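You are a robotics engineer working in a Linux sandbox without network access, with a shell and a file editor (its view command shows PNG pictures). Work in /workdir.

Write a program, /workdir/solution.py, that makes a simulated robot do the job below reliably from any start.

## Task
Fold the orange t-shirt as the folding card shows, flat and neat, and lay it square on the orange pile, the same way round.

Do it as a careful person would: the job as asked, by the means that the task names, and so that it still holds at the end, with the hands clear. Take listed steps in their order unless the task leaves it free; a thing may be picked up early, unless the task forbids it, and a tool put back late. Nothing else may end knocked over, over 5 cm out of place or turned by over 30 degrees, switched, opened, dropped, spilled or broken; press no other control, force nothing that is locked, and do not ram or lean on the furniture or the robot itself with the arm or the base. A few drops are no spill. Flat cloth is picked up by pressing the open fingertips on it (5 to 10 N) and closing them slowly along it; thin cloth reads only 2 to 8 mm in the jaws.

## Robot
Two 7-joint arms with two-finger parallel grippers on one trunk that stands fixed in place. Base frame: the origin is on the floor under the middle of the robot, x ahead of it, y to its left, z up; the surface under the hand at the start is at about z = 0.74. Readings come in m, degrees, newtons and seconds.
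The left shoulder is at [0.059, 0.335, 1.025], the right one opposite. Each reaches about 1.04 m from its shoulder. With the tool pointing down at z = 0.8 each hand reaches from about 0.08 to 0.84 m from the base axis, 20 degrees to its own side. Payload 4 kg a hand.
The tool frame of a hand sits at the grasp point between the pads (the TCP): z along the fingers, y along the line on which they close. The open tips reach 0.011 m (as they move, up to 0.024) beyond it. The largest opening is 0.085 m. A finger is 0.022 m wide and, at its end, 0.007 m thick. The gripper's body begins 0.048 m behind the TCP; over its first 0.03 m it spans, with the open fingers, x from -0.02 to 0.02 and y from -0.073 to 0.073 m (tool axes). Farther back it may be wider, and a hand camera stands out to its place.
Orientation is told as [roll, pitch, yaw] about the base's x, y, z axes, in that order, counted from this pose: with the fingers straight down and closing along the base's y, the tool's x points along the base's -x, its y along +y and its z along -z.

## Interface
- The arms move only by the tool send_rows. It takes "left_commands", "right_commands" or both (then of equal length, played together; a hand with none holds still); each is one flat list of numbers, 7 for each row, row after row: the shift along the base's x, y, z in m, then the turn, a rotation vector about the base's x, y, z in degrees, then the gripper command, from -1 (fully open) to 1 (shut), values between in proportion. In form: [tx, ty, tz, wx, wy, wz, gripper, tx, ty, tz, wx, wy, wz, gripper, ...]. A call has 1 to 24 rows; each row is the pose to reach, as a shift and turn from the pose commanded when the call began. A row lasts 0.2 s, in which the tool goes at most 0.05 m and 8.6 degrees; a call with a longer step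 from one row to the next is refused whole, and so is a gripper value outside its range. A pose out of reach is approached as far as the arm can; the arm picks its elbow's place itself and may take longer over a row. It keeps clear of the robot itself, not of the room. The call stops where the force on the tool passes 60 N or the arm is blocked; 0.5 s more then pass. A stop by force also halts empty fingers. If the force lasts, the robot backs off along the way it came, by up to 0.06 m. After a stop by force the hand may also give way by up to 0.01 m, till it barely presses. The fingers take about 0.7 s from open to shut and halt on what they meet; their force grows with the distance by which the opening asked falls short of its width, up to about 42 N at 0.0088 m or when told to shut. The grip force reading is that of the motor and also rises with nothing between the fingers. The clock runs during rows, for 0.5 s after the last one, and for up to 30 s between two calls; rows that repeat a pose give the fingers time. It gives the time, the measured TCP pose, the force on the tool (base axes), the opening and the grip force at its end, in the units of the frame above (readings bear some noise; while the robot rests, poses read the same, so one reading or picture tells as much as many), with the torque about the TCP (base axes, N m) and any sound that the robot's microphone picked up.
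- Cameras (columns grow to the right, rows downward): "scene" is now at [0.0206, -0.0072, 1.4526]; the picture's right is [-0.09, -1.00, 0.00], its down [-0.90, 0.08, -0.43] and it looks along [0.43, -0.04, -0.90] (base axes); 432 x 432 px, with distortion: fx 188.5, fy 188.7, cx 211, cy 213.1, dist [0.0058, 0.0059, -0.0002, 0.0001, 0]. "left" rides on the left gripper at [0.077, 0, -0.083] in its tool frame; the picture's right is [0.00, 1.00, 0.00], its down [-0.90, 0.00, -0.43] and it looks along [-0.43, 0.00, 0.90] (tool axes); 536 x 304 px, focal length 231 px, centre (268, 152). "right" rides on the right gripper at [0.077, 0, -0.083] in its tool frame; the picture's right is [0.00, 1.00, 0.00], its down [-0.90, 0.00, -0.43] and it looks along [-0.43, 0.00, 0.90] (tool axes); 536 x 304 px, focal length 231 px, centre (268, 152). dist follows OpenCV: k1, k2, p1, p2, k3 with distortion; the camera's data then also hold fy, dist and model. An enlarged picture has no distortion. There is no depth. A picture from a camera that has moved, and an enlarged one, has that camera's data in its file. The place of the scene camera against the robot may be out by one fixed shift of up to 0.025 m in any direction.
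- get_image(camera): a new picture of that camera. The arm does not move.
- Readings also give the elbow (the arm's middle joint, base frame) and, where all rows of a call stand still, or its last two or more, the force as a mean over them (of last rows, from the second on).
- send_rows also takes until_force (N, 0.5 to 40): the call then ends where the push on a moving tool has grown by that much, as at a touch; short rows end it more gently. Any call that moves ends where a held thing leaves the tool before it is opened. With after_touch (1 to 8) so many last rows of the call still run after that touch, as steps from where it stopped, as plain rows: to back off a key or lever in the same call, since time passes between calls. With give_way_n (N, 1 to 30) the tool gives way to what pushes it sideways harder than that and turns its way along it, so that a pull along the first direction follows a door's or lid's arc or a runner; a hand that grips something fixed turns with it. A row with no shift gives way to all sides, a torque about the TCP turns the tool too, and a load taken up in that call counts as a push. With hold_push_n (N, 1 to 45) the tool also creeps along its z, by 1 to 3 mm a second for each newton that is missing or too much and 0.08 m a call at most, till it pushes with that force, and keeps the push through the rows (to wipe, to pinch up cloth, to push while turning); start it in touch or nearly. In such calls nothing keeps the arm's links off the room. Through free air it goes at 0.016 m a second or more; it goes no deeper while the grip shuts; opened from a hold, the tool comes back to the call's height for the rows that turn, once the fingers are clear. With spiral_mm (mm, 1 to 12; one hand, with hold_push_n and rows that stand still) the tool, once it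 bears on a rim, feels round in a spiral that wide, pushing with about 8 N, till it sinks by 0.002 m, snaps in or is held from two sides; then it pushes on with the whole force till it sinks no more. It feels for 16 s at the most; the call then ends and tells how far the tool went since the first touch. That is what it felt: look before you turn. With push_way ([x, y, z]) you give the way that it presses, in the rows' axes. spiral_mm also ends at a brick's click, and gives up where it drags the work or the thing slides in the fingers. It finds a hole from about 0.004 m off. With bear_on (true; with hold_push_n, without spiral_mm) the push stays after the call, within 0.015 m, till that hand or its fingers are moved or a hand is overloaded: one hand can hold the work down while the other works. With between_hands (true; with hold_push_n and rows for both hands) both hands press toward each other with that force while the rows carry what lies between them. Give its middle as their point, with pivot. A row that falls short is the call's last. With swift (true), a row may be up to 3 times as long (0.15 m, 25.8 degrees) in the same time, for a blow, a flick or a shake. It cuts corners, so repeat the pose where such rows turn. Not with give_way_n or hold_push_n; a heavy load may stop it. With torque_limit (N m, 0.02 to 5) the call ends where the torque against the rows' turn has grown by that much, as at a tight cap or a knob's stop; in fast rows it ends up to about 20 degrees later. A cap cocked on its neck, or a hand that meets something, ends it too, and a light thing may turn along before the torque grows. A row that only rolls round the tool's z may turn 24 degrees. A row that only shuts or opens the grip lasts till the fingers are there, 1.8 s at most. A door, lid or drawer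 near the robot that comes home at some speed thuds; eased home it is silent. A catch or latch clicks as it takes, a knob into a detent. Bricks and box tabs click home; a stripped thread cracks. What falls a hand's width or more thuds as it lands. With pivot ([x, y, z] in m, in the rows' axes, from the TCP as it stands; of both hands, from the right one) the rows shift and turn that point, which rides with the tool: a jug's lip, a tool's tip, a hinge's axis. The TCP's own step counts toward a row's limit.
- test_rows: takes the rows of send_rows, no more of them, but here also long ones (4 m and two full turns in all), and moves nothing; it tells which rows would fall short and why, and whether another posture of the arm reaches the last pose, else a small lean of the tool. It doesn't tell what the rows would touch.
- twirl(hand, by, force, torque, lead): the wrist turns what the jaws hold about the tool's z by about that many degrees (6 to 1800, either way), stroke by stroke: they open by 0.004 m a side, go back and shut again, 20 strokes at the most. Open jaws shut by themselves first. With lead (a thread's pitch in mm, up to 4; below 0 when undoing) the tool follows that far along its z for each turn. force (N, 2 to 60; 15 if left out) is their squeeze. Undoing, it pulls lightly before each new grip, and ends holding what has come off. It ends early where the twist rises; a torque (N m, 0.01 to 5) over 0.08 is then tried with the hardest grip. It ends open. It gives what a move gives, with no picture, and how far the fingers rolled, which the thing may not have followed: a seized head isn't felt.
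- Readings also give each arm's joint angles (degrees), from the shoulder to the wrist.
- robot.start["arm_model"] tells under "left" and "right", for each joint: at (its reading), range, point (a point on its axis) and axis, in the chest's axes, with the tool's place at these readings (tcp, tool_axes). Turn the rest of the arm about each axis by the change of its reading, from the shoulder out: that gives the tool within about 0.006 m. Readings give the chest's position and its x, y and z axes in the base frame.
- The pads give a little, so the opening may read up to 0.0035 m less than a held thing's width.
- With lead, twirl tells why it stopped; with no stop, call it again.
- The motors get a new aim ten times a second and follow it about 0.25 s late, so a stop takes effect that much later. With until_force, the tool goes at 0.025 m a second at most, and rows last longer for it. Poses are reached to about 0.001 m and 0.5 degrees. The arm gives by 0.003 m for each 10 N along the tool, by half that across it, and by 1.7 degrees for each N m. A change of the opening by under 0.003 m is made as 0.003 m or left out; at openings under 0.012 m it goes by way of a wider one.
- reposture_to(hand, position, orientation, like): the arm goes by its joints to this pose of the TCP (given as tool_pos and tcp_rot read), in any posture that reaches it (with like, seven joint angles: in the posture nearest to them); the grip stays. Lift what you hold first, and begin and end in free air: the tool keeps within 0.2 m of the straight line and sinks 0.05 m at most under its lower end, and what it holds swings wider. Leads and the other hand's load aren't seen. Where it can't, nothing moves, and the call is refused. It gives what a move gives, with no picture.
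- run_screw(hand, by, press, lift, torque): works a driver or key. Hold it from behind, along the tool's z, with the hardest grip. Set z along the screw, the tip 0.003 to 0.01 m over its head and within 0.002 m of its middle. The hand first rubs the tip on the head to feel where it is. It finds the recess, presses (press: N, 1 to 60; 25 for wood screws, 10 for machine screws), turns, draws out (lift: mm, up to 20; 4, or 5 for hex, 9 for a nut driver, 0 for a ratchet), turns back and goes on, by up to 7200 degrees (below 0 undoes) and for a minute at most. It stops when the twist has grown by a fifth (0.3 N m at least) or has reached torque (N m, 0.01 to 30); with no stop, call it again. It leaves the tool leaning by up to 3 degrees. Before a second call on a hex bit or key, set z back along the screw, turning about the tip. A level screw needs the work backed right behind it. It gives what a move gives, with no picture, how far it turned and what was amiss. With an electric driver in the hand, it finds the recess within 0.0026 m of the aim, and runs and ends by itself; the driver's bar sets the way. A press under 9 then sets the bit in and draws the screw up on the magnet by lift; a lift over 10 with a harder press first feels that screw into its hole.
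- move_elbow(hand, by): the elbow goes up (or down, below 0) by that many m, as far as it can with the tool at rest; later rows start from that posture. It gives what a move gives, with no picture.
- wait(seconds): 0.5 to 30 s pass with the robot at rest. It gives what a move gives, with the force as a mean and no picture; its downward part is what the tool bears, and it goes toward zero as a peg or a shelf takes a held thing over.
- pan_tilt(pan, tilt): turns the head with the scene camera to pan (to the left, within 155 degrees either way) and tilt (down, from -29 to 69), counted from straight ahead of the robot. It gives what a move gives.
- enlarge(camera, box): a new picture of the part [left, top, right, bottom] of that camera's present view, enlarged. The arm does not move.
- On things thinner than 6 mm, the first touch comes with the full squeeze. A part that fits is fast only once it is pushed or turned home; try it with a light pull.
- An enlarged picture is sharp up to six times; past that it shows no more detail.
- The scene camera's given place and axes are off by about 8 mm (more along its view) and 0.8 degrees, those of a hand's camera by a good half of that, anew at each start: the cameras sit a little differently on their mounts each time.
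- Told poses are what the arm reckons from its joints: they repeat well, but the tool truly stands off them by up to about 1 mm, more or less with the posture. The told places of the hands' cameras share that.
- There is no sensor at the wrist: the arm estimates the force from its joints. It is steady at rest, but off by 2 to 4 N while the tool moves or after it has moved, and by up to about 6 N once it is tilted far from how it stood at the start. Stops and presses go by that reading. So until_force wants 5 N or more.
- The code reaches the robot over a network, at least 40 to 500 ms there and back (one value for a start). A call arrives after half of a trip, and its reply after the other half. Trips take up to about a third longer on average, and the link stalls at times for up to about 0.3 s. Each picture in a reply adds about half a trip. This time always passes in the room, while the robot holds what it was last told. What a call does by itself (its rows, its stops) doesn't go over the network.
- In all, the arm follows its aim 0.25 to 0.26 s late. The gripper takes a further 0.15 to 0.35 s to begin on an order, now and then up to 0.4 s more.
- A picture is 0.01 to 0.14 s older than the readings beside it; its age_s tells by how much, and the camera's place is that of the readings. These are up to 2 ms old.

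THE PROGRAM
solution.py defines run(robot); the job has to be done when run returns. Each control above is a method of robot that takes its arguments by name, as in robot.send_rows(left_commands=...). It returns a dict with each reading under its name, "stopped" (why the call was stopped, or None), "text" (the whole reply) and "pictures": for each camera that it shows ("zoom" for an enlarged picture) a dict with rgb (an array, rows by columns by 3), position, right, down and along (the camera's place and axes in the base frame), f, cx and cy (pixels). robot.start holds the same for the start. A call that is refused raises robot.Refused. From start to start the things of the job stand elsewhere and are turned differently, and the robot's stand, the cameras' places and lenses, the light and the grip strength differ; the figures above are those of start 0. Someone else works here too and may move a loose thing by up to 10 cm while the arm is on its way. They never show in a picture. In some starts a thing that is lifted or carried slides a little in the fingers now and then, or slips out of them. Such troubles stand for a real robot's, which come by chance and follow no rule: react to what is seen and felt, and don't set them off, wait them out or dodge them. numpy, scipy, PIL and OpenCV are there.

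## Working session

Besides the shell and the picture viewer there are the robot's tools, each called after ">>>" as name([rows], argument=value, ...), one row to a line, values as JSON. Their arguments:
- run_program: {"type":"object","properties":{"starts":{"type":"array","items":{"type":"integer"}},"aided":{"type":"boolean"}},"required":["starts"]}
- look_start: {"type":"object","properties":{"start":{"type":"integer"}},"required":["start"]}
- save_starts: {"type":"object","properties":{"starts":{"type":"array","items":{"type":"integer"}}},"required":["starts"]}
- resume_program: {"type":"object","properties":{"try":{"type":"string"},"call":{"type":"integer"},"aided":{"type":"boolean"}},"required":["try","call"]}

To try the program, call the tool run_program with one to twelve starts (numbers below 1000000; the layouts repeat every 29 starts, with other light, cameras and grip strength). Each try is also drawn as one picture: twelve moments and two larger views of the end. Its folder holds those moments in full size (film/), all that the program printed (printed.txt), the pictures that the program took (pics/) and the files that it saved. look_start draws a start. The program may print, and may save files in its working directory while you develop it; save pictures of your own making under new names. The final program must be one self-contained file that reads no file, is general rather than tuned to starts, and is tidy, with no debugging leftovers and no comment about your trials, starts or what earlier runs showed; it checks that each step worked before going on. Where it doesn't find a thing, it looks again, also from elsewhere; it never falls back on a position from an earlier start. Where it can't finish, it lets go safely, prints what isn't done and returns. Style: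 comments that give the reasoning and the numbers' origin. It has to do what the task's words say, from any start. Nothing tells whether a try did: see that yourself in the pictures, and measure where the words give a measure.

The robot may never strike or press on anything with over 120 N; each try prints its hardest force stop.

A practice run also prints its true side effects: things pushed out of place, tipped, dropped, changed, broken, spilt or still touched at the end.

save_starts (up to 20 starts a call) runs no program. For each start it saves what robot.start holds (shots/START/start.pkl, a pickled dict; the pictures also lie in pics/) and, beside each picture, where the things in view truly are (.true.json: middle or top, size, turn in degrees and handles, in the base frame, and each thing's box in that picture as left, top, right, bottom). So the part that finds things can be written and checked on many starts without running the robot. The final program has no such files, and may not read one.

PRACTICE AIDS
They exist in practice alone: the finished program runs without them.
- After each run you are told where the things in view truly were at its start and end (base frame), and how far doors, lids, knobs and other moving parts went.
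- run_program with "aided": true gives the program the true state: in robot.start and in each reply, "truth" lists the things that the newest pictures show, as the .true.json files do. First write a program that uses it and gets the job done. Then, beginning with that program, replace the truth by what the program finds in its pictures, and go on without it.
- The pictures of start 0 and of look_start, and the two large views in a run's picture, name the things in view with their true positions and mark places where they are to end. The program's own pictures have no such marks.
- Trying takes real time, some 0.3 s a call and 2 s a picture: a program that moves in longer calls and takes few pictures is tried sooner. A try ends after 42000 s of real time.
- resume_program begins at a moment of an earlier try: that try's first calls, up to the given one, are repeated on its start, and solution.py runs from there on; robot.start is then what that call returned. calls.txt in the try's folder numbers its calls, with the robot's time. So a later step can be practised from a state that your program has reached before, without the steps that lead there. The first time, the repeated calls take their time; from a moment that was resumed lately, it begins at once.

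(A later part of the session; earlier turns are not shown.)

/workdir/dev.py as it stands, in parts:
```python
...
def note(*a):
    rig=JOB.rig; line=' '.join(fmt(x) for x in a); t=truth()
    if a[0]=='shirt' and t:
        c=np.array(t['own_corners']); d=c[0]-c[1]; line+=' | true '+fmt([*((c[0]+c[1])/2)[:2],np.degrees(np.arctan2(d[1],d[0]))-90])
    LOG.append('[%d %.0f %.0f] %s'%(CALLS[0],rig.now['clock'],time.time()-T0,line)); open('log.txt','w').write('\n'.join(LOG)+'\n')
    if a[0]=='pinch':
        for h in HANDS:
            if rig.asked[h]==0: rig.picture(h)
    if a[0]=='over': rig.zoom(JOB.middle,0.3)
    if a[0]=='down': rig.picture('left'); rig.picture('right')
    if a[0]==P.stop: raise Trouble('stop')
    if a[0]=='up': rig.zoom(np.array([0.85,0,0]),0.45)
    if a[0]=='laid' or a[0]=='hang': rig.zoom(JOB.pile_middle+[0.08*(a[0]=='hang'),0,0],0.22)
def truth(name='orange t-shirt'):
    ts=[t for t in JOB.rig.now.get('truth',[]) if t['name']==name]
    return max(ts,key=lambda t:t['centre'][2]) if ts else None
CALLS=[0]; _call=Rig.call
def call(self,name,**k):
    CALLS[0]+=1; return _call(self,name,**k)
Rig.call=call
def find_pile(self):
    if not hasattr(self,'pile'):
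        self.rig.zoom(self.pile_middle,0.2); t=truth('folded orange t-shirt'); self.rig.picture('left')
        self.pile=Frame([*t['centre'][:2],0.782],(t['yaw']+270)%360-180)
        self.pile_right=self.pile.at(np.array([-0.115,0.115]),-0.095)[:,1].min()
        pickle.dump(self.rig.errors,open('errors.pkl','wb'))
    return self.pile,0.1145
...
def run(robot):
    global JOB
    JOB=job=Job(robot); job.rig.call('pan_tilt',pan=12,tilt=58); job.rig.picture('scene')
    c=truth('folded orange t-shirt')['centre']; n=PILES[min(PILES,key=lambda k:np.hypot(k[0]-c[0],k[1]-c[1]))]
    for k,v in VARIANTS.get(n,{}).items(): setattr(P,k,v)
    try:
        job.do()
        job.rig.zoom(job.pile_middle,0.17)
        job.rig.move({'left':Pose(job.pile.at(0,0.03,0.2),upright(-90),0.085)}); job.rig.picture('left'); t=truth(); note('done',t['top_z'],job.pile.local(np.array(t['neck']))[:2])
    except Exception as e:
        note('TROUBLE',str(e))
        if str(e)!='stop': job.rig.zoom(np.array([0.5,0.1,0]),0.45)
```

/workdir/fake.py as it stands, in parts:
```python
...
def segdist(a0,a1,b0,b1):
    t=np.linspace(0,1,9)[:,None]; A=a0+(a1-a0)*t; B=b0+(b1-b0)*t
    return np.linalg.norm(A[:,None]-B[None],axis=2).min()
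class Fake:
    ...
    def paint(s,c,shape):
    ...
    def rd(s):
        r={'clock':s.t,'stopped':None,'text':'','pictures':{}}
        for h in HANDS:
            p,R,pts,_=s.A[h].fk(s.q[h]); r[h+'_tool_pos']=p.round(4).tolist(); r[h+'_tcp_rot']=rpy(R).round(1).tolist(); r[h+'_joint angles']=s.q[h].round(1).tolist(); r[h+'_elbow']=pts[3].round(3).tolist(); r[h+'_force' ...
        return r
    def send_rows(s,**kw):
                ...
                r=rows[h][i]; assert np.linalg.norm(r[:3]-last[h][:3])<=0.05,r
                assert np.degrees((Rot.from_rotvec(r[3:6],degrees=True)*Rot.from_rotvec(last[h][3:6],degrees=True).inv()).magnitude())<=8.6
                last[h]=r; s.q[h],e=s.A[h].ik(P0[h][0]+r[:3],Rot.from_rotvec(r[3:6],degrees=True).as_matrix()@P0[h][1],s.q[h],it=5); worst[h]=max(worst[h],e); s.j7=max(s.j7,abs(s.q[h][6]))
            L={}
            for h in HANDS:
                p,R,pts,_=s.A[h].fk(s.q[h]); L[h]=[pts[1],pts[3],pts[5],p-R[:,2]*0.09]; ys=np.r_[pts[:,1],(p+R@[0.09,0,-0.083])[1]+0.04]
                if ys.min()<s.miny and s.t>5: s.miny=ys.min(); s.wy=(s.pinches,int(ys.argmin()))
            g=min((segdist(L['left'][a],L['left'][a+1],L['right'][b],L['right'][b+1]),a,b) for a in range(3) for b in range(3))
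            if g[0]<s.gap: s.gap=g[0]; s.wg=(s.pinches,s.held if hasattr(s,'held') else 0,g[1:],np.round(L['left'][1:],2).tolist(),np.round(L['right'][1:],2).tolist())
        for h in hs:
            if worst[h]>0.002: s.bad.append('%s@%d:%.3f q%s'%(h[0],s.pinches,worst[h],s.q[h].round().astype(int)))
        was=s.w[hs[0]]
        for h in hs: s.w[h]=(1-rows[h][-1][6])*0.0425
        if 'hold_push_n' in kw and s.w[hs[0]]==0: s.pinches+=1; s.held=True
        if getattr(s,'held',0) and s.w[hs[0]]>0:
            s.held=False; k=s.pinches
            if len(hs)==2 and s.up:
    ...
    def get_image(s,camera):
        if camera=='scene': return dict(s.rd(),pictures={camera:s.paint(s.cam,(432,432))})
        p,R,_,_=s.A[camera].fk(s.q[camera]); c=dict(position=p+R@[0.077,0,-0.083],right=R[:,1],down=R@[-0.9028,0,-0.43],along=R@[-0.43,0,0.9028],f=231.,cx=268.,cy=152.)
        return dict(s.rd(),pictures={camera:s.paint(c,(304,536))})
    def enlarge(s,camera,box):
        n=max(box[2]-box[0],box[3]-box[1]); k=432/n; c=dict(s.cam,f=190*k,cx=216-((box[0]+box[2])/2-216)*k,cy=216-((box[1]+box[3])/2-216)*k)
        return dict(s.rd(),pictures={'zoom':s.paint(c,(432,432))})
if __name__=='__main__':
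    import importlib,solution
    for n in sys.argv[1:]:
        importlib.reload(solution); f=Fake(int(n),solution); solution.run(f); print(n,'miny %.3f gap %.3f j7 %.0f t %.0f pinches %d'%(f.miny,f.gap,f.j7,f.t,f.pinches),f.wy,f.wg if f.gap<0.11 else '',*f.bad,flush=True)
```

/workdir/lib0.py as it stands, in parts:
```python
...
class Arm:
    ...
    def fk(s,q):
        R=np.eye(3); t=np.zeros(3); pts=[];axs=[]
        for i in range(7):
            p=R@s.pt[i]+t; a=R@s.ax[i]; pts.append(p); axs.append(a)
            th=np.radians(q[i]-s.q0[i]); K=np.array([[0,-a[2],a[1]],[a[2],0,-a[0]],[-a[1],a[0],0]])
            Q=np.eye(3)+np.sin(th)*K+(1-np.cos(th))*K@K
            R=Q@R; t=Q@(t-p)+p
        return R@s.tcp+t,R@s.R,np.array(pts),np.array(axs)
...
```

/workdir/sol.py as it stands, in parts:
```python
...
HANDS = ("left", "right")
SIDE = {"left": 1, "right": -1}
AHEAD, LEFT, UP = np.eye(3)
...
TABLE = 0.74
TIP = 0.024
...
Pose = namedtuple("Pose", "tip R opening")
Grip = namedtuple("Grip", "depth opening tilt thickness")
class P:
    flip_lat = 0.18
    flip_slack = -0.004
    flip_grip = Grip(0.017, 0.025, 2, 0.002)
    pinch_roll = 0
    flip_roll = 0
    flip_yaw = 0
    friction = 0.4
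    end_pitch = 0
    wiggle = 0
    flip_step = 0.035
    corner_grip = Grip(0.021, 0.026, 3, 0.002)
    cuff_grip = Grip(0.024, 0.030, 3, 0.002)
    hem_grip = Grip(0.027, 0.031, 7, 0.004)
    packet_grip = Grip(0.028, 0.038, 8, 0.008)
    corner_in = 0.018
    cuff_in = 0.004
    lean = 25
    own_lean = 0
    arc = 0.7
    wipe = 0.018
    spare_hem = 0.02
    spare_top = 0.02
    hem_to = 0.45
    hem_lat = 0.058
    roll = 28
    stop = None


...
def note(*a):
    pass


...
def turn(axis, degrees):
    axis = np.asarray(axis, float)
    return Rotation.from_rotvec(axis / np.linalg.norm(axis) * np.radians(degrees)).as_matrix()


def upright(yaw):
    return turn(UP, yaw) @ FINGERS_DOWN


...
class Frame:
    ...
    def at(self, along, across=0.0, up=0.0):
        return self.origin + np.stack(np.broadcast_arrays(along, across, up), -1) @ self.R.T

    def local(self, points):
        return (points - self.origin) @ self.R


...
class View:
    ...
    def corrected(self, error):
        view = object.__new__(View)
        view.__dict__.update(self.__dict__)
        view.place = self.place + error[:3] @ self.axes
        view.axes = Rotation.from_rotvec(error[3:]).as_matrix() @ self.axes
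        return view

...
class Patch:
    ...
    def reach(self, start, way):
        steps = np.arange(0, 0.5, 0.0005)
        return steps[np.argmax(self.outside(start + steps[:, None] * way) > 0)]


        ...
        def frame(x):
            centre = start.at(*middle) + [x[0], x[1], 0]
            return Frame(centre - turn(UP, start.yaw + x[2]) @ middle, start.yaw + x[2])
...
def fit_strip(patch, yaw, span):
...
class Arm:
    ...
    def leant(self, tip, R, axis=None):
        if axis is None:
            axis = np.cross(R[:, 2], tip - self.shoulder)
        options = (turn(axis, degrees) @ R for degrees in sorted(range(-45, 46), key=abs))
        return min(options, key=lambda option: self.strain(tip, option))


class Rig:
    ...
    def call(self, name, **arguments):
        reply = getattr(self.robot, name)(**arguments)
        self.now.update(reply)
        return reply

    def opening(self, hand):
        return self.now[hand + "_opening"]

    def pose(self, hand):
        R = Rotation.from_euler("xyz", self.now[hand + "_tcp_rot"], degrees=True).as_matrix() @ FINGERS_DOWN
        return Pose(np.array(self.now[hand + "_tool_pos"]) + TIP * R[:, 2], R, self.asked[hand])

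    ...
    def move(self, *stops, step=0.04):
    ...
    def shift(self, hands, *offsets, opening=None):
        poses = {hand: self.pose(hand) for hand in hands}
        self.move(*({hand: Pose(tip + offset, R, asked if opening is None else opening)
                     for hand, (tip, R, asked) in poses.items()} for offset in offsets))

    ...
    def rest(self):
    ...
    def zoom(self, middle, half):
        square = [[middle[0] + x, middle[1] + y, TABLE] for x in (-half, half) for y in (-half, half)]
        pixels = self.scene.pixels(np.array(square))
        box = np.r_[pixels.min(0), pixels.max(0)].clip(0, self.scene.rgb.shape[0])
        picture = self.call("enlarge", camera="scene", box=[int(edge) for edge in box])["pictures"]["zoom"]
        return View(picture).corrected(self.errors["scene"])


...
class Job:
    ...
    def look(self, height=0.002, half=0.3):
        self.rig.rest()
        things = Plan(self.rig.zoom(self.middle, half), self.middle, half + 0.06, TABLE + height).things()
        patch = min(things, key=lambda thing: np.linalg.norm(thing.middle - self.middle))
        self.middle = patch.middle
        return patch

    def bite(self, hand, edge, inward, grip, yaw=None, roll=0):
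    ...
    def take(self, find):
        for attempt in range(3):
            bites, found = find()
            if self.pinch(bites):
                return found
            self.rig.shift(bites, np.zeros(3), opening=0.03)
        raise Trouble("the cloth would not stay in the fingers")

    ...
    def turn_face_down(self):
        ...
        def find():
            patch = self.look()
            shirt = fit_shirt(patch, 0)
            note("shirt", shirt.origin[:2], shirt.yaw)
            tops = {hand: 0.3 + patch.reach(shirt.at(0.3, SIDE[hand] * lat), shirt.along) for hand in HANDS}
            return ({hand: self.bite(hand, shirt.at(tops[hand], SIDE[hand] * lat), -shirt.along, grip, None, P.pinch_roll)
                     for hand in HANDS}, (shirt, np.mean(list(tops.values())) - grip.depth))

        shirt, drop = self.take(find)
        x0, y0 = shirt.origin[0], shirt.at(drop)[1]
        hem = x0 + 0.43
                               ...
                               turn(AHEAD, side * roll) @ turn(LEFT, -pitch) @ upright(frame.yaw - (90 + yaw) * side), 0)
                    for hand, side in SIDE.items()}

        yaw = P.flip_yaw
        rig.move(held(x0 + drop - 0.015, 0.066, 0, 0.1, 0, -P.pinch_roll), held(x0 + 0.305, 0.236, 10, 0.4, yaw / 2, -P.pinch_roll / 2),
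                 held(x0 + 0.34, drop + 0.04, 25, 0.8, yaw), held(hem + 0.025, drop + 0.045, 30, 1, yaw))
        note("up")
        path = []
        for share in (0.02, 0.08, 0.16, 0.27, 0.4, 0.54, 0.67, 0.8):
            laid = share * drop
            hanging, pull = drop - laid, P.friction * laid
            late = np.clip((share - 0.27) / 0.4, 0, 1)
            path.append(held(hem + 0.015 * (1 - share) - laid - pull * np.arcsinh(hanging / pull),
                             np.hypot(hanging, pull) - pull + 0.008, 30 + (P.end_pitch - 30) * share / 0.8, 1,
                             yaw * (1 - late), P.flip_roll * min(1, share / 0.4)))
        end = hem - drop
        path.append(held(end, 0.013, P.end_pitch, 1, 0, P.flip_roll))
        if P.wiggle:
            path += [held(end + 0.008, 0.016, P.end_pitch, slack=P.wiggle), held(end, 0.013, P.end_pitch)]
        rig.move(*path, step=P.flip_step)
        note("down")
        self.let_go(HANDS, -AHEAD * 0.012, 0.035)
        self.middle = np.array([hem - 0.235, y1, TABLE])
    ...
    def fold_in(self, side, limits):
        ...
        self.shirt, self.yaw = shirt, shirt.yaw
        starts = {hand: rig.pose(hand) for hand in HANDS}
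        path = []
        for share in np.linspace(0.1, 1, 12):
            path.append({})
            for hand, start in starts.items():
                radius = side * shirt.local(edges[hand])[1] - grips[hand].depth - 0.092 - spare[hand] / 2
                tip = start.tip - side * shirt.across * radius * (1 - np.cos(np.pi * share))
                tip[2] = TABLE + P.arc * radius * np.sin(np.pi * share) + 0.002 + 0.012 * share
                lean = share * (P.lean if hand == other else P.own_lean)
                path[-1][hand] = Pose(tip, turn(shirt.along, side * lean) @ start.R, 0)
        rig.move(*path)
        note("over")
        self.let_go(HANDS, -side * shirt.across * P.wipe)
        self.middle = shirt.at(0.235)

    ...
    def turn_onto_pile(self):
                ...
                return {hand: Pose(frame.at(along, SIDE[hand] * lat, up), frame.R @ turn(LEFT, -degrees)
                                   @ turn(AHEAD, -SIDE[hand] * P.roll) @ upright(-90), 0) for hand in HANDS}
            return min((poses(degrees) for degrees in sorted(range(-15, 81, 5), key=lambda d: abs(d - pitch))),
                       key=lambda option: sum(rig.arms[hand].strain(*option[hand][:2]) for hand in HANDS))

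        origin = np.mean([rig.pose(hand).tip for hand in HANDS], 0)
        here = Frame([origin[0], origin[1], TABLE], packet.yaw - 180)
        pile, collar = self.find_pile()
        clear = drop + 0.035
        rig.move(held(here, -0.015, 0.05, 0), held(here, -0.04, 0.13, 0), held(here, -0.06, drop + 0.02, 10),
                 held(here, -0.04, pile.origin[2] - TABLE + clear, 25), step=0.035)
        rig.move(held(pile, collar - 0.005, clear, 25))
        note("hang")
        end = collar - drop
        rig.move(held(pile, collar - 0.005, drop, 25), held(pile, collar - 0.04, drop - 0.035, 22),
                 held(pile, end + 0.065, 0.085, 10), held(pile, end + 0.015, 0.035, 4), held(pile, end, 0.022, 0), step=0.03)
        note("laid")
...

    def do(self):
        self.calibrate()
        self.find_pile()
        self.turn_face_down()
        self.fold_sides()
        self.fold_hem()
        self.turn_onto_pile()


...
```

View /workdir/v/a.png

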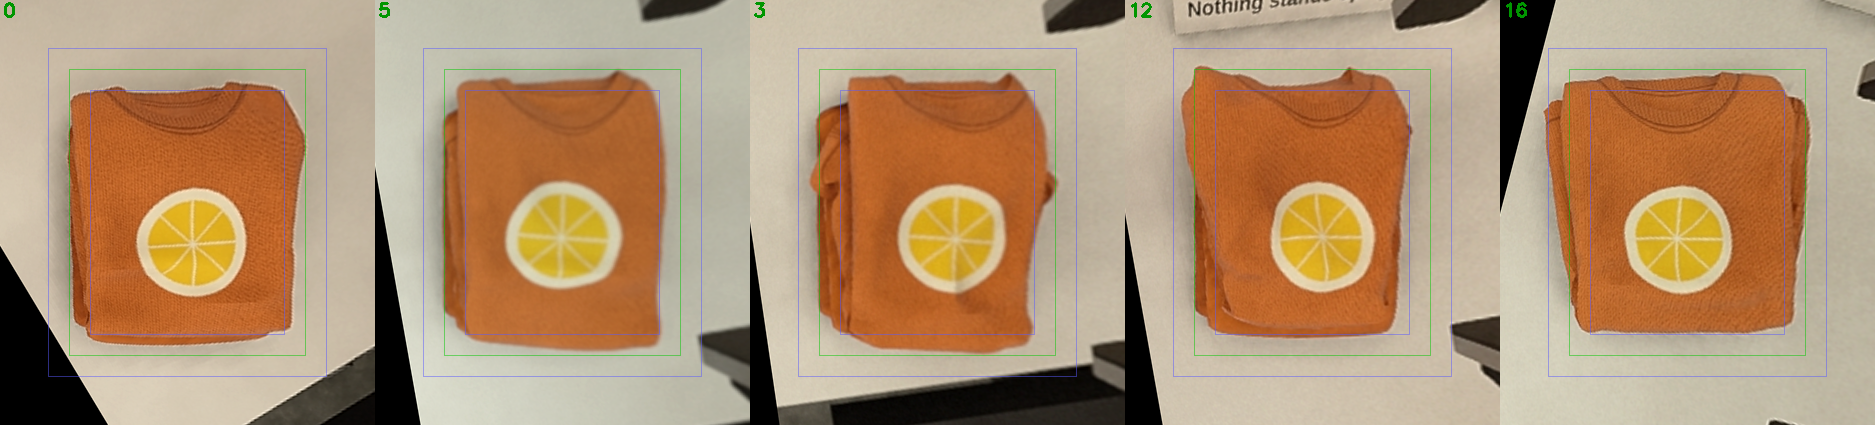

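```bash
cd /workdir && python3 - <<'E'
s=open('sol.py').read()
s=s.replace('''            tops = {hand: 0.3 + patch.reach(shirt.at(0.3, SIDE[hand] * lat), shirt.along) for hand in HANDS}
            return ({hand: self.bite(hand, shirt.at(tops[hand], SIDE[hand] * lat), -shirt.along, grip, None, P.pinch_roll)
                     for hand in HANDS}, (shirt, np.mean(list(tops.values())) - grip.depth))

        shirt, drop = self.take(find)
''','''            tops = {hand: 0.3 + patch.reach(shirt.at(0.3, SIDE[hand] * (lat + 0.009 * (P.pinch_roll > 0))), shirt.along) for hand in HANDS}
            return ({hand: self.bite(hand, shirt.at(tops[hand], side * lat), turn(UP, side * P.pinch_yaw) @ -shirt.along, grip, None, P.pinch_roll)
                     for hand, side in SIDE.items()}, (shirt, np.mean(list(tops.values())) - grip.depth))

        shirt, drop = self.take(find)
        lat = np.linalg.norm(rig.pose("left").tip - rig.pose("right").tip) / 2 - np.sin(np.radians(P.pinch_yaw)) * grip.opening / 2
''')
s=s.replace("hanging, pull = drop - laid, P.friction * laid","hanging, pull = drop - laid, laid * np.interp(share, (0.16, 0.54), (0.4, P.friction))")
s=s.replace("for share in (0.02, 0.08, 0.16, 0.27, 0.4, 0.54, 0.67, 0.8):","for share in (0.02, 0.08, 0.16, 0.27, 0.4, 0.54, 0.67, 0.8, 0.9):")
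s=s.replace("30 + (P.end_pitch - 30) * share / 0.8, 1,","30 + (P.end_pitch - 30) * min(1, share / 0.8), 1,")
s=s.replace("P.flip_roll * min(1, share / 0.4)))","P.flip_roll * np.interp(share, P.roll_when, (0, 1))))")
s=s.replace("+ 0.002 + 0.012 * share\n                lean","+ 0.002 + (0.019 if hand == other else 0.014) * share\n                lean")
s=s.replace("    pinch_roll = 0\n","    pinch_roll = 0\n    pinch_yaw = 0\n    roll_when = (0, 0.4)\n    by = 'collar'\n    collar_grip = Grip(0.032, 0.042, 6, 0.008)\n    collar_lat = 0.064\n    collar_roll = 20\n")
s=s.replace("spare_hem = 0.02","spare_hem = 0.006").replace("spare_top = 0.02","spare_top = 0.003").replace("hem_to = 0.45","hem_to = 0.442")
s=s.replace("    flip_roll = 0\n","    flip_roll = 17\n").replace("friction = 0.4\n","friction = 0.02\n")
s=s.replace("sorted(range(-45, 46), key=abs)","sorted(range(-60, 61), key=abs)")
s=s.replace('''    def do(self):''','''    def turn_by_collar(self):
        rig = self.rig
        lat, grip = P.collar_lat, P.collar_grip

        def find():
            patch = self.look(0.008, 0.17)
            packet, width = fit_strip(patch, self.yaw, 0.07)
            ends = {hand: patch.reach(packet.at(0, -SIDE[hand] * lat), packet.along) for hand in HANDS}
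            fold = patch.reach(packet.at(0), -packet.along)
            note("packet", width, fold, list(ends.values()), packet.yaw)
            end = np.mean(list(ends.values()))
            return ({hand: self.bite(hand, packet.at(end, -SIDE[hand] * lat), -packet.along, grip)
                     for hand in HANDS}, (packet, fold + end - 0.005))

        packet, length = self.take(find)
        drop = length - grip.depth

        def held(frame, along, up, roll):
            return {hand: Pose(frame.at(along, side * lat, up), frame.R @ turn(AHEAD, -side * roll) @ upright(-90 * side), 0)
                    for hand, side in SIDE.items()}

        origin = np.mean([rig.pose(hand).tip for hand in HANDS], 0)
        here = Frame([origin[0], origin[1], TABLE], packet.yaw - 180)
        pile, collar = self.find_pile()
        clear, roll = drop + 0.03, P.collar_roll
        rig.move(held(here, 0.01, 0.05, 0), held(here, 0.05, 0.12, 0), held(here, 0.11, drop + 0.01, roll / 2),
                 held(here, 0.13, pile.origin[2] - TABLE + clear, roll), step=0.035)
        note("lifted")
        start = -length / 2 + 0.006
        rig.move(held(pile, start, clear, roll))
        note("hang")
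        end = length / 2 - grip.depth
        path = [held(pile, start, drop + 0.005, roll)]
        for share in (0.05, 0.15, 0.3, 0.45, 0.6, 0.75):
            laid = share * drop
            hanging, pull = drop - laid, 0.4 * laid
            path.append(held(pile, end - drop + laid + pull * np.arcsinh(hanging / pull),
                             np.hypot(hanging, pull) - pull + 0.015 * share ** 0.5, roll))
        rig.move(*path, held(pile, end + 0.003, 0.024, roll), step=0.03)
        note("laid")
        rig.shift(HANDS, np.zeros(3), opening=0.04)
        poses = {hand: rig.pose(hand) for hand in HANDS}
        rig.move(*({hand: pose._replace(tip=pose.tip + pile.along * on - back * pose.R[:, 2] + UP * up) for hand, pose in poses.items()}
                   for on, back, up in ((0.018, 0.005, 0.003), (0.025, 0.03, 0.01), (0.02, 0.08, 0.04))), step=0.02)
        rig.rest()

    def survey(self, point):
        rig = self.rig
        R = upright(-135) @ turn(LEFT, 15)
        rig.move({"left": Pose(np.r_[point[:2], TABLE + 0.48] - R @ [0.077, 0, -0.083 - TIP], R, 0.085)})
        pixels = rig.picture("left").pixels(point)
        box = np.r_[pixels - 105, pixels + 105].clip(0, [536, 304, 536, 304])
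        picture = rig.call("enlarge", camera="left", box=[int(edge) for edge in box])["pictures"]["zoom"]
        return View(picture).corrected(rig.errors["left"])

    def do(self):''')
s=s.replace("        self.turn_onto_pile()\n","        self.turn_by_collar() if P.by == 'collar' else self.turn_onto_pile()\n")
open('sol.py','w').write(s)
d=open('dev.py').read()
d=d.replace("""        job.rig.move({'left':Pose(job.pile.at(0,0.03,0.2),upright(-90),0.085)}); job.rig.picture('left'); t=truth(); note('done',t['top_z'],job.pile.local(np.array(t['neck']))[:2])""",
"""        job.survey(job.pile.origin); t=truth(); L=job.pile.local; note('done',t['top_z'],'neck',L(np.array(t['neck'])),'corners',L(np.array(t['corners']))[:,:2],'own',L(np.array(t['own_corners']))[:,:2])""")
d=d.replace("self.rig.picture('left')\n","self.survey(self.pile_middle+UP*0.04)\n")
d=d.replace("""    CALLS[0]+=1; return _call(self,name,**k)""","""    CALLS[0]+=1; was={h:self.opening(h) for h in HANDS}; r=_call(self,name,**k)
    for h in HANDS:
        if name=='send_rows' and self.asked[h]==0 and 0.0005<was[h]<0.012 and self.opening(h)<0.6*was[h]: note('SLIP',h,was[h]*1000,self.opening(h)*1000)
    return r""")
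d=d.replace("if a[0]=='down': rig.picture('left'); rig.picture('right')","if a[0] in ('down','lifted'): rig.picture('left'); rig.picture('right')\n    if a[0]=='lifted': rig.zoom(JOB.middle+[0.1,0,0],0.25)")
open('dev.py','w').write(d)
f=open('fake.py').read()
f=f.replace("""    def enlarge(s,camera,box):
""","""    def enlarge(s,camera,box):
        if camera!='scene':
            c=s.get_image(camera)['pictures'][camera]; n=max(box[2]-box[0],box[3]-box[1]); k=432/n; c=dict(c,f=231*k,cx=216-((box[0]+box[2])/2-268)*k,cy=216-((box[1]+box[3])/2-152)*k)
            return dict(s.rd(),pictures={'zoom':s.paint(c,(432,432))})
""")
open('fake.py','w').write(f)
E
cat > var.py <<'E'
G=Grip(0.017,0.026,2,0.002); GY=Grip(0.015,0.024,2,0.002)
FOLD=dict(by='fold',spare_hem=-0.018,spare_top=0.002,hem_to=0.45)
VARIANTS={0:dict(flip_lat=0.183),9:dict(flip_lat=0.183,roll_when=(0.6,0.9)),18:dict(flip_lat=0.175,pinch_roll=20,flip_grip=G),26:dict(flip_lat=0.18,pinch_roll=20,flip_grip=G),
 5:dict(flip_lat=0.18,pinch_roll=12,flip_grip=G,friction=0.15,collar_roll=10),16:dict(flip_lat=0.175,pinch_roll=25,flip_grip=G,friction=0.15),
 13:dict(flip_lat=0.19,pinch_yaw=30,flip_grip=GY),3:dict(flip_lat=0.196,pinch_yaw=30,flip_grip=GY,collar_grip=Grip(0.036,0.048,6,0.008)),
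 12:dict(FOLD,flip_lat=0.19,pinch_yaw=30,flip_grip=GY,flip_roll=0),28:dict(FOLD,flip_lat=0.178,pinch_roll=20,flip_grip=G,roll_when=(0.6,0.9)),
 20:dict(FOLD,flip_lat=0.183,flip_slack=-0.012),7:dict(FOLD,flip_lat=0.186,pinch_yaw=30,pinch_roll=15,flip_grip=GY)}
E
sed -i 's/turn(UP, side \* P.pinch_yaw) @ -shirt.along/turn(UP, side * P.pinch_yaw) @ -shirt.along/' sol.py
python3 -c "
import sol,numpy as np
print(sol.turn(sol.UP,30)@-sol.AHEAD)"
cat sol.py dev.py var.py > solution.py; python3 fake.py 0 9 18 26 5 16 13 3 12 28 20 7 2>&1 | cut -c1-330; cat log.txt | tail -8
```

```text
[-0.8660254 -0.5        0.       ]
0 miny -0.339 gap 0.116 j7 175 t 107 pinches 5 (3, 2)  r@5:0.055 q[  78   58   30   29  -24   66 -175] r@5:0.041 q[  66   72   41   30  -43   65 -167]
9 miny -0.344 gap 0.116 j7 172 t 109 pinches 5 (1, 2) 
18 miny -0.362 gap 0.116 j7 175 t 112 pinches 5 (5, 3)  l@4:0.006 q[  62   33    0  133   24   13 -175]
26 miny -0.366 gap 0.116 j7 175 t 112 pinches 5 (0, 5)  l@4:0.006 q[  62   32    0  133   24   13 -175]
5 miny -0.366 gap 0.116 j7 175 t 113 pinches 5 (5, 3)  l@4:0.004 q[  61   32    0  133   25   13 -175]
16 miny -0.380 gap 0.116 j7 175 t 114 pinches 5 (5, 3) 
13 miny -0.341 gap 0.115 j7 164 t 106 pinches 5 (5, 2) 
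3 miny -0.371 gap 0.116 j7 175 t 111 pinches 5 (5, 3)  l@4:0.011 q[  59   23  -13  123   19   34 -175] l@4:0.007 q[  69   34    1  127   17   17 -175]
12 miny -0.366 gap 0.116 j7 157 t 109 pinches 5 (5, 3) 
28 miny -0.369 gap 0.116 j7 158 t 109 pinches 5 (5, 3) 
20 miny -0.364 gap 0.116 j7 166 t 112 pinches 5 (5, 3) 
7 miny -0.393 gap 0.116 j7 153 t 116 pinches 5 (5, 3) 
[57 66 2] strip 0.180 0.180 0.180 0.180 0.180 0.217 0.217 0.227 180.5
[60 72 2] pinch 4.0 4.0
[69 87 3] packet 0.178 0.224 0.108 0.107 180.5
[72 94 3] pinch 4.0 4.0
[76 100 3] hang
[78 103 3] laid
[81 107 3] laid
[88 116 3] done 0.748 neck 0.171 -0.431 -0.040 corners -0.276 -0.300 -0.249 -0.632 0.103 -0.690 0.063 -0.186 own -0.276 -0.300 -0.249 -0.632 0.103 -0.690 0.063 -0.186
```

```bash
cd /workdir && python3 - <<'E'
s=open('sol.py').read()
s=s.replace("""self.bite(hand, packet.at(end, -SIDE[hand] * lat), -packet.along, grip)
                     for hand in HANDS}, (packet, fold + end - 0.005))""","""self.bite(hand, packet.at(end, -side * (lat + 0.003)), turn(UP, -side * 15) @ -packet.along, grip, -90, 10 * (side > 0))
                     for hand, side in SIDE.items()}, (packet, fold + end - 0.005))""")
s=s.replace("""        def held(frame, along, up, roll):
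            return {hand: Pose(frame.at(along, side * lat, up), frame.R @ turn(AHEAD, -side * roll) @ upright(-90 * side), 0)
                    for hand, side in SIDE.items()}
""","""        def held(frame, along, up, share=1.0):
            return {hand: Pose(frame.at(along, side * lat, up),
                               frame.R @ turn(AHEAD, -side * (share * P.collar_roll + (1 - share) * 10 * (side > 0)))
                               @ upright(-90 - (1 - share) * 15 * side), 0) for hand, side in SIDE.items()}
""")
s=s.replace("clear, roll = drop + 0.03, P.collar_roll","clear = drop + 0.03")
s=s.replace("held(here, 0.05, 0.12, 0), held(here, 0.11, drop + 0.01, roll / 2)","held(here, 0.05, 0.12, 0.4), held(here, 0.11, drop + 0.01)")
s=s.replace(", roll)",")").replace("collar_grip = Grip(0.032, 0.042, 6, 0.008)","collar_grip = Grip(0.032, 0.042, 5, 0.008)").replace("collar_lat = 0.064","collar_lat = 0.066")
open('sol.py','w').write(s)
f=open('fake.py').read()
f=f.replace("            if g[0]<s.gap:","""            for h,o in (HANDS,HANDS[::-1]):
                p,R,_,_=s.A[h].fk(s.q[h]); c=p+R@[0.077,0,-0.09]; po,Ro,_,_=s.A[o].fk(s.q[o]); s.cg=min(getattr(s,'cg',9),segdist(c,c,po-Ro[:,2]*0.03,po-Ro[:,2]*0.25))
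            if g[0]<s.gap:""").replace("f.wy,f.wg","'cam %.3f'%f.cg,f.wy,f.wg")
open('fake.py','w').write(f)
E
grep -n "def bite" -A3 sol.py | head -5; cat sol.py dev.py var.py > solution.py; python3 fake.py 0 9 18 26 5 16 13 3 12 2>&1 | cut -c1-330
```

```text
427:    def bite(self, hand, edge, inward, grip, yaw=None, roll=0):
428-        R = turn(np.cross(inward, UP), grip.tilt) @ closing_along(inward, -135 * SIDE[hand] if yaw is None else yaw)
429-        tip = edge + inward * (grip.depth - grip.opening / 2)
430-        R = self.rig.arms[hand].leant(tip, turn(R[:, 1], -roll) @ R, R[:, 1])
0 miny -0.362 gap 0.116 j7 152 t 106 pinches 5 cam 0.079 (5, 3) 
9 miny -0.379 gap 0.116 j7 151 t 112 pinches 5 cam 0.079 (5, 3) 
18 miny -0.384 gap 0.116 j7 160 t 112 pinches 5 cam 0.079 (5, 3) 
26 miny -0.384 gap 0.116 j7 159 t 112 pinches 5 cam 0.079 (5, 3) 
5 miny -0.346 gap 0.116 j7 161 t 115 pinches 5 cam 0.079 (5, 2) 
16 miny -0.383 gap 0.116 j7 156 t 116 pinches 5 cam 0.079 (5, 3) 
13 miny -0.361 gap 0.115 j7 147 t 112 pinches 5 cam 0.079 (5, 3) 
3 miny -0.389 gap 0.116 j7 166 t 111 pinches 5 cam 0.077 (5, 3) 
12 miny -0.366 gap 0.116 j7 157 t 109 pinches 5 cam 0.157 (5, 3) 
```

>>> run_program(starts=[0,9,18,26,5,16,13,3,12,28,20,7], aided=true)

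```text
start 0: the program ran to its end; ended at 174 s after 89 calls; force stops 0; side effects: none; picture: runs/012_start0/film.png
truly, at the start (base frame, m): orange t-shirt middle [0.521, 0.037, 0.742], its own corners (two of the hem, then the upper outer ends) [[0.282, 0.193, 0.742], [0.298, -0.14, 0.742], [0.648, -0.209, 0.743], [0.623, 0.294, 0.742]], the middle of its top edge [0.724, 0.047, 0.742], 100% lying open; folded orange t-shirt middle [0.463, 0.46, 0.771], turned -121.0 degrees; folded orange t-shirt middle [0.471, 0.463, 0.75], turned -123.0 degrees; folding card middle [0.845, 0.199, 0.873], turned -87.0 degrees
truly, at the end (base frame, m): orange t-shirt middle [0.44, 0.461, 0.803], its own corners (two of the hem, then the upper outer ends) [[0.564, 0.455, 0.798], [0.534, 0.376, 0.795], [0.425, 0.488, 0.83], [0.423, 0.418, 0.801]], the middle of its top edge [0.441, 0.388, 0.817], 27% lying open; folded orange t-shirt middle [0.463, 0.46, 0.771], turned -121.0 degrees; folded orange t-shirt middle [0.471, 0.463, 0.75], turned -123.0 degrees

start 9: the program ran to its end; ended at 191 s after 88 calls; force stops 0; side effects: none; picture: runs/012_start9/film.png
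truly, at the start (base frame, m): orange t-shirt middle [0.519, -0.02, 0.742], its own corners (two of the hem, then the upper outer ends) [[0.273, 0.124, 0.742], [0.304, -0.208, 0.742], [0.657, -0.261, 0.743], [0.61, 0.241, 0.743]], the middle of its top edge [0.721, -0.002, 0.742], 100% lying open; folded orange t-shirt middle [0.459, 0.366, 0.771], turned -81.0 degrees; folded orange t-shirt middle [0.47, 0.377, 0.75], turned -84.0 degrees; folding card middle [0.836, 0.286, 0.873], turned -85.0 degrees
truly, at the end (base frame, m): orange t-shirt middle [0.401, 0.306, 0.775], its own corners (two of the hem, then the upper outer ends) [[0.533, 0.442, 0.81], [0.569, 0.341, 0.797], [0.308, 0.278, 0.749], [0.371, 0.225, 0.767]], the middle of its top edge [0.289, 0.182, 0.742], 45% lying open; folded orange t-shirt middle [0.459, 0.366, 0.771], turned -81.0 degrees; folded orange t-shirt middle [0.47, 0.377, 0.75], turned -84.0 degrees

start 18: the program ran to its end; ended at 188 s after 89 calls; force stops 0; side effects: none; picture: runs/012_start18/film.png
truly, at the start (base frame, m): orange t-shirt middle [0.479, -0.015, 0.742], its own corners (two of the hem, then the upper outer ends) [[0.24, 0.141, 0.742], [0.255, -0.191, 0.742], [0.605, -0.261, 0.743], [0.582, 0.243, 0.743]], the middle of its top edge [0.682, -0.005, 0.742], 100% lying open; folded orange t-shirt middle [0.461, 0.437, 0.771], turned -79.0 degrees; folded orange t-shirt middle [0.472, 0.449, 0.75], turned -82.0 degrees; folding card middle [0.78, 0.261, 0.873], turned -90.0 degrees
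truly, at the end (base frame, m): orange t-shirt middle [0.443, 0.427, 0.798], its own corners (two of the hem, then the upper outer ends) [[0.551, 0.508, 0.797], [0.585, 0.41, 0.794], [0.427, 0.449, 0.79], [0.421, 0.404, 0.786]], the middle of its top edge [0.513, 0.441, 0.79], 29% lying open; folded orange t-shirt middle [0.461, 0.437, 0.771], turned -79.0 degrees; folded orange t-shirt middle [0.472, 0.449, 0.75], turned -82.0 degrees

start 26: the program ran to its end; ended at 76 s after 36 calls; force stops 0; side effects: none; picture: runs/012_start26/film.png
truly, at the start (base frame, m): orange t-shirt middle [0.472, -0.085, 0.742], its own corners (two of the hem, then the upper outer ends) [[0.229, 0.064, 0.742], [0.253, -0.268, 0.742], [0.604, -0.329, 0.743], [0.568, 0.175, 0.742]], the middle of its top edge [0.674, -0.071, 0.742], 100% lying open; folding card middle [0.791, 0.133, 0.873], turned -92.0 degrees; folded orange t-shirt middle [0.508, 0.43, 0.771], turned -75.0 degrees; folded orange t-shirt middle [0.518, 0.442, 0.75], turned -77.0 degrees
truly, at the end (base frame, m): orange t-shirt middle [0.435, -0.001, 0.743], its own corners (two of the hem, then the upper outer ends) [[0.664, 0.158, 0.742], [0.659, -0.169, 0.742], [0.32, -0.243, 0.753], [0.331, 0.247, 0.746]], the middle of its top edge [0.269, -0.003, 0.762], 96% lying open; folded orange t-shirt middle [0.508, 0.43, 0.771], turned -75.0 degrees; folded orange t-shirt middle [0.518, 0.442, 0.75], turned -77.0 degrees; folding card middle [0.791, 0.133, 0.873], turned -92.0 degrees

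start 5: the program ran to its end; ended at 175 s after 89 calls; force stops 0; side effects: none; picture: runs/012_start5/film.png
truly, at the start (base frame, m): orange t-shirt middle [0.476, -0.013, 0.742], its own corners (two of the hem, then the upper outer ends) [[0.235, 0.14, 0.742], [0.255, -0.192, 0.742], [0.605, -0.258, 0.743], [0.576, 0.246, 0.743]], the middle of its top edge [0.679, -0.001, 0.742], 100% lying open; folded orange t-shirt middle [0.432, 0.456, 0.771], turned -100.0 degrees; folded orange t-shirt middle [0.442, 0.454, 0.75], turned -103.0 degrees; folding card middle [0.811, 0.218, 0.873], turned -90.0 degrees
truly, at the end (base frame, m): orange t-shirt middle [0.417, 0.462, 0.796], its own corners (two of the hem, then the upper outer ends) [[0.532, 0.485, 0.79], [0.531, 0.39, 0.792], [0.397, 0.504, 0.792], [0.387, 0.44, 0.786]], the middle of its top edge [0.504, 0.441, 0.788], 29% lying open; folded orange t-shirt middle [0.432, 0.456, 0.771], turned -100.0 degrees; folded orange t-shirt middle [0.442, 0.454, 0.75], turned -103.0 degrees

start 16: the program ran to its end; ended at 193 s after 89 calls; force stops 0; side effects: none; picture: runs/012_start16/film.png
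truly, at the start (base frame, m): orange t-shirt middle [0.507, 0.052, 0.742], its own corners (two of the hem, then the upper outer ends) [[0.27, 0.211, 0.742], [0.281, -0.121, 0.742], [0.63, -0.196, 0.743], [0.614, 0.308, 0.743]], the middle of its top edge [0.71, 0.059, 0.742], 100% lying open; folded orange t-shirt middle [0.529, 0.531, 0.771], turned -75.0 degrees; folding card middle [0.845, 0.225, 0.873], turned -92.0 degrees; folded orange t-shirt middle [0.538, 0.543, 0.75], turned -77.0 degrees
truly, at the end (base frame, m): orange t-shirt middle [0.526, 0.514, 0.805], its own corners (two of the hem, then the upper outer ends) [[0.59, 0.586, 0.807], [0.614, 0.508, 0.829], [0.513, 0.487, 0.838], [0.48, 0.539, 0.833]], the middle of its top edge [0.591, 0.472, 0.808], 25% lying open; folded orange t-shirt middle [0.529, 0.531, 0.771], turned -75.0 degrees; folded orange t-shirt middle [0.538, 0.543, 0.75], turned -77.0 degrees

start 13: the program ran to its end; ended at 80 s after 44 calls; force stops 0; side effects: none; picture: runs/012_start13/film.png
truly, at the start (base frame, m): orange t-shirt middle [0.548, 0.078, 0.742], its own corners (two of the hem, then the upper outer ends) [[0.306, 0.229, 0.742], [0.328, -0.104, 0.742], [0.679, -0.167, 0.743], [0.646, 0.337, 0.743]], the middle of its top edge [0.751, 0.091, 0.742], 100% lying open; folded orange t-shirt middle [0.553, 0.465, 0.771], turned -68.0 degrees; folded orange t-shirt middle [0.561, 0.473, 0.75], turned -71.0 degrees
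truly, at the end (base frame, m): orange t-shirt middle [0.52, -0.007, 0.745], its own corners (two of the hem, then the upper outer ends) [[0.739, 0.153, 0.742], [0.731, -0.174, 0.742], [0.405, -0.231, 0.754], [0.424, 0.23, 0.754]], the middle of its top edge [0.451, -0.004, 0.746], 86% lying open; folded orange t-shirt middle [0.553, 0.465, 0.771], turned -68.0 degrees; folded orange t-shirt middle [0.561, 0.473, 0.75], turned -71.0 degrees; folding card middle [0.908, 0.231, 0.873], turned -89.0 degrees

start 3: the program ran to its end; ended at 74 s after 42 calls; force stops 0; side effects: child tee is still touched; picture: runs/012_start3/film.png
truly, at the start (base frame, m): orange t-shirt middle [0.45, -0.003, 0.742], its own corners (two of the hem, then the upper outer ends) [[0.216, 0.16, 0.742], [0.222, -0.173, 0.742], [0.569, -0.253, 0.743], [0.56, 0.252, 0.743]], the middle of its top edge [0.653, 0.001, 0.742], 100% lying open; folded orange t-shirt middle [0.368, 0.358, 0.771], turned -98.0 degrees; folded orange t-shirt middle [0.378, 0.354, 0.75], turned -100.0 degrees; folding card middle [0.792, 0.228, 0.873], turned -86.0 degrees
truly, at the end (base frame, m): orange t-shirt middle [0.469, -0.002, 0.743], its own corners (two of the hem, then the upper outer ends) [[0.237, 0.161, 0.742], [0.242, -0.172, 0.742], [0.586, -0.246, 0.742], [0.579, 0.246, 0.743]], the middle of its top edge [0.668, 0.0, 0.742], 100% lying open; folding card middle [0.792, 0.228, 0.873], turned -86.0 degrees; folded orange t-shirt middle [0.378, 0.354, 0.75], turned -100.0 degrees; folded orange t-shirt middle [0.368, 0.358, 0.771], turned -98.0 degrees

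start 12: the program ran to its end; ended at 100 s after 50 calls; force stops 0; side effects: none; picture: runs/012_start12/film.png
truly, at the start (base frame, m): orange t-shirt middle [0.472, 0.021, 0.742], its own corners (two of the hem, then the upper outer ends) [[0.227, 0.166, 0.742], [0.256, -0.165, 0.742], [0.608, -0.221, 0.743], [0.564, 0.282, 0.743]], the middle of its top edge [0.674, 0.038, 0.742], 100% lying open; folded orange t-shirt middle [0.521, 0.421, 0.771], turned -100.0 degrees; folded orange t-shirt middle [0.531, 0.419, 0.75], turned -103.0 degrees; folding card middle [0.789, 0.285, 0.873], turned -94.0 degrees
truly, at the end (base frame, m): orange t-shirt middle [0.45, 0.0, 0.745], its own corners (two of the hem, then the upper outer ends) [[0.669, 0.168, 0.742], [0.675, -0.159, 0.745], [0.346, -0.242, 0.756], [0.34, 0.201, 0.741]], the middle of its top edge [0.304, -0.005, 0.763], 90% lying open; folded orange t-shirt middle [0.521, 0.421, 0.771], turned -100.0 degrees; folded orange t-shirt middle [0.531, 0.419, 0.75], turned -103.0 degrees; folding card middle [0.789, 0.285, 0.873], turned -94.0 degrees

start 28: the program ran to its end; ended at 156 s after 87 calls; force stops 0; side effects: none; picture: runs/012_start28/film.png
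truly, at the start (base frame, m): orange t-shirt middle [0.503, 0.036, 0.742], its own corners (two of the hem, then the upper outer ends) [[0.27, 0.201, 0.742], [0.273, -0.132, 0.742], [0.619, -0.215, 0.743], [0.615, 0.289, 0.743]], the middle of its top edge [0.706, 0.038, 0.742], 100% lying open; folded orange t-shirt middle [0.446, 0.49, 0.771], turned -113.0 degrees; folded orange t-shirt middle [0.455, 0.494, 0.75], turned -115.0 degrees; folding card middle [0.833, 0.234, 0.873], turned -90.0 degrees
truly, at the end (base frame, m): orange t-shirt middle [0.457, 0.491, 0.795], its own corners (two of the hem, then the upper outer ends) [[0.571, 0.53, 0.779], [0.52, 0.408, 0.785], [0.511, 0.488, 0.801], [0.49, 0.442, 0.794]], the middle of its top edge [0.555, 0.456, 0.774], 28% lying open; folded orange t-shirt middle [0.444, 0.493, 0.771], turned -112.0 degrees; folded orange t-shirt middle [0.453, 0.497, 0.75], turned -114.0 degrees

start 20: the program ran to its end; ended at 218 s after 89 calls; force stops 0; side effects: none; picture: runs/012_start20/film.png
truly, at the start (base frame, m): orange t-shirt middle [0.451, 0.002, 0.742], its own corners (two of the hem, then the upper outer ends) [[0.208, 0.15, 0.742], [0.233, -0.182, 0.742], [0.585, -0.241, 0.743], [0.547, 0.262, 0.743]], the middle of its top edge [0.653, 0.017, 0.742], 100% lying open; folded orange t-shirt middle [0.354, 0.429, 0.771], turned -99.0 degrees; folding card middle [0.796, 0.186, 0.873], turned -91.0 degrees; folded orange t-shirt middle [0.364, 0.426, 0.75], turned -102.0 degrees
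truly, at the end (base frame, m): orange t-shirt middle [0.354, 0.428, 0.794], its own corners (two of the hem, then the upper outer ends) [[0.436, 0.46, 0.796], [0.423, 0.352, 0.785], [0.41, 0.446, 0.8], [0.381, 0.385, 0.787]], the middle of its top edge [0.468, 0.423, 0.78], 29% lying open; folded orange t-shirt middle [0.352, 0.43, 0.771], turned -99.0 degrees; folded orange t-shirt middle [0.362, 0.426, 0.75], turned -102.0 degrees

start 7: the program ran to its end; ended at 67 s after 36 calls; force stops 0; side effects: none; picture: runs/012_start7/film.png
truly, at the start (base frame, m): orange t-shirt middle [0.514, -0.027, 0.742], its own corners (two of the hem, then the upper outer ends) [[0.265, 0.112, 0.742], [0.303, -0.219, 0.742], [0.657, -0.265, 0.743], [0.599, 0.237, 0.743]], the middle of its top edge [0.716, -0.004, 0.742], 100% lying open; folded orange t-shirt middle [0.53, 0.421, 0.771], turned -88.0 degrees; folded orange t-shirt middle [0.541, 0.426, 0.75], turned -90.0 degrees; folding card middle [0.848, 0.186, 0.873], turned -91.0 degrees
truly, at the end (base frame, m): orange t-shirt middle [0.475, 0.004, 0.745], its own corners (two of the hem, then the upper outer ends) [[0.694, 0.165, 0.742], [0.694, -0.157, 0.746], [0.372, -0.235, 0.751], [0.365, 0.245, 0.756]], the middle of its top edge [0.388, -0.002, 0.746], 87% lying open; folded orange t-shirt middle [0.53, 0.421, 0.771], turned -88.0 degrees; folded orange t-shirt middle [0.541, 0.426, 0.75], turned -90.0 degrees; folding card middle [0.848, 0.186, 0.873], turned -91.0 degrees
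```

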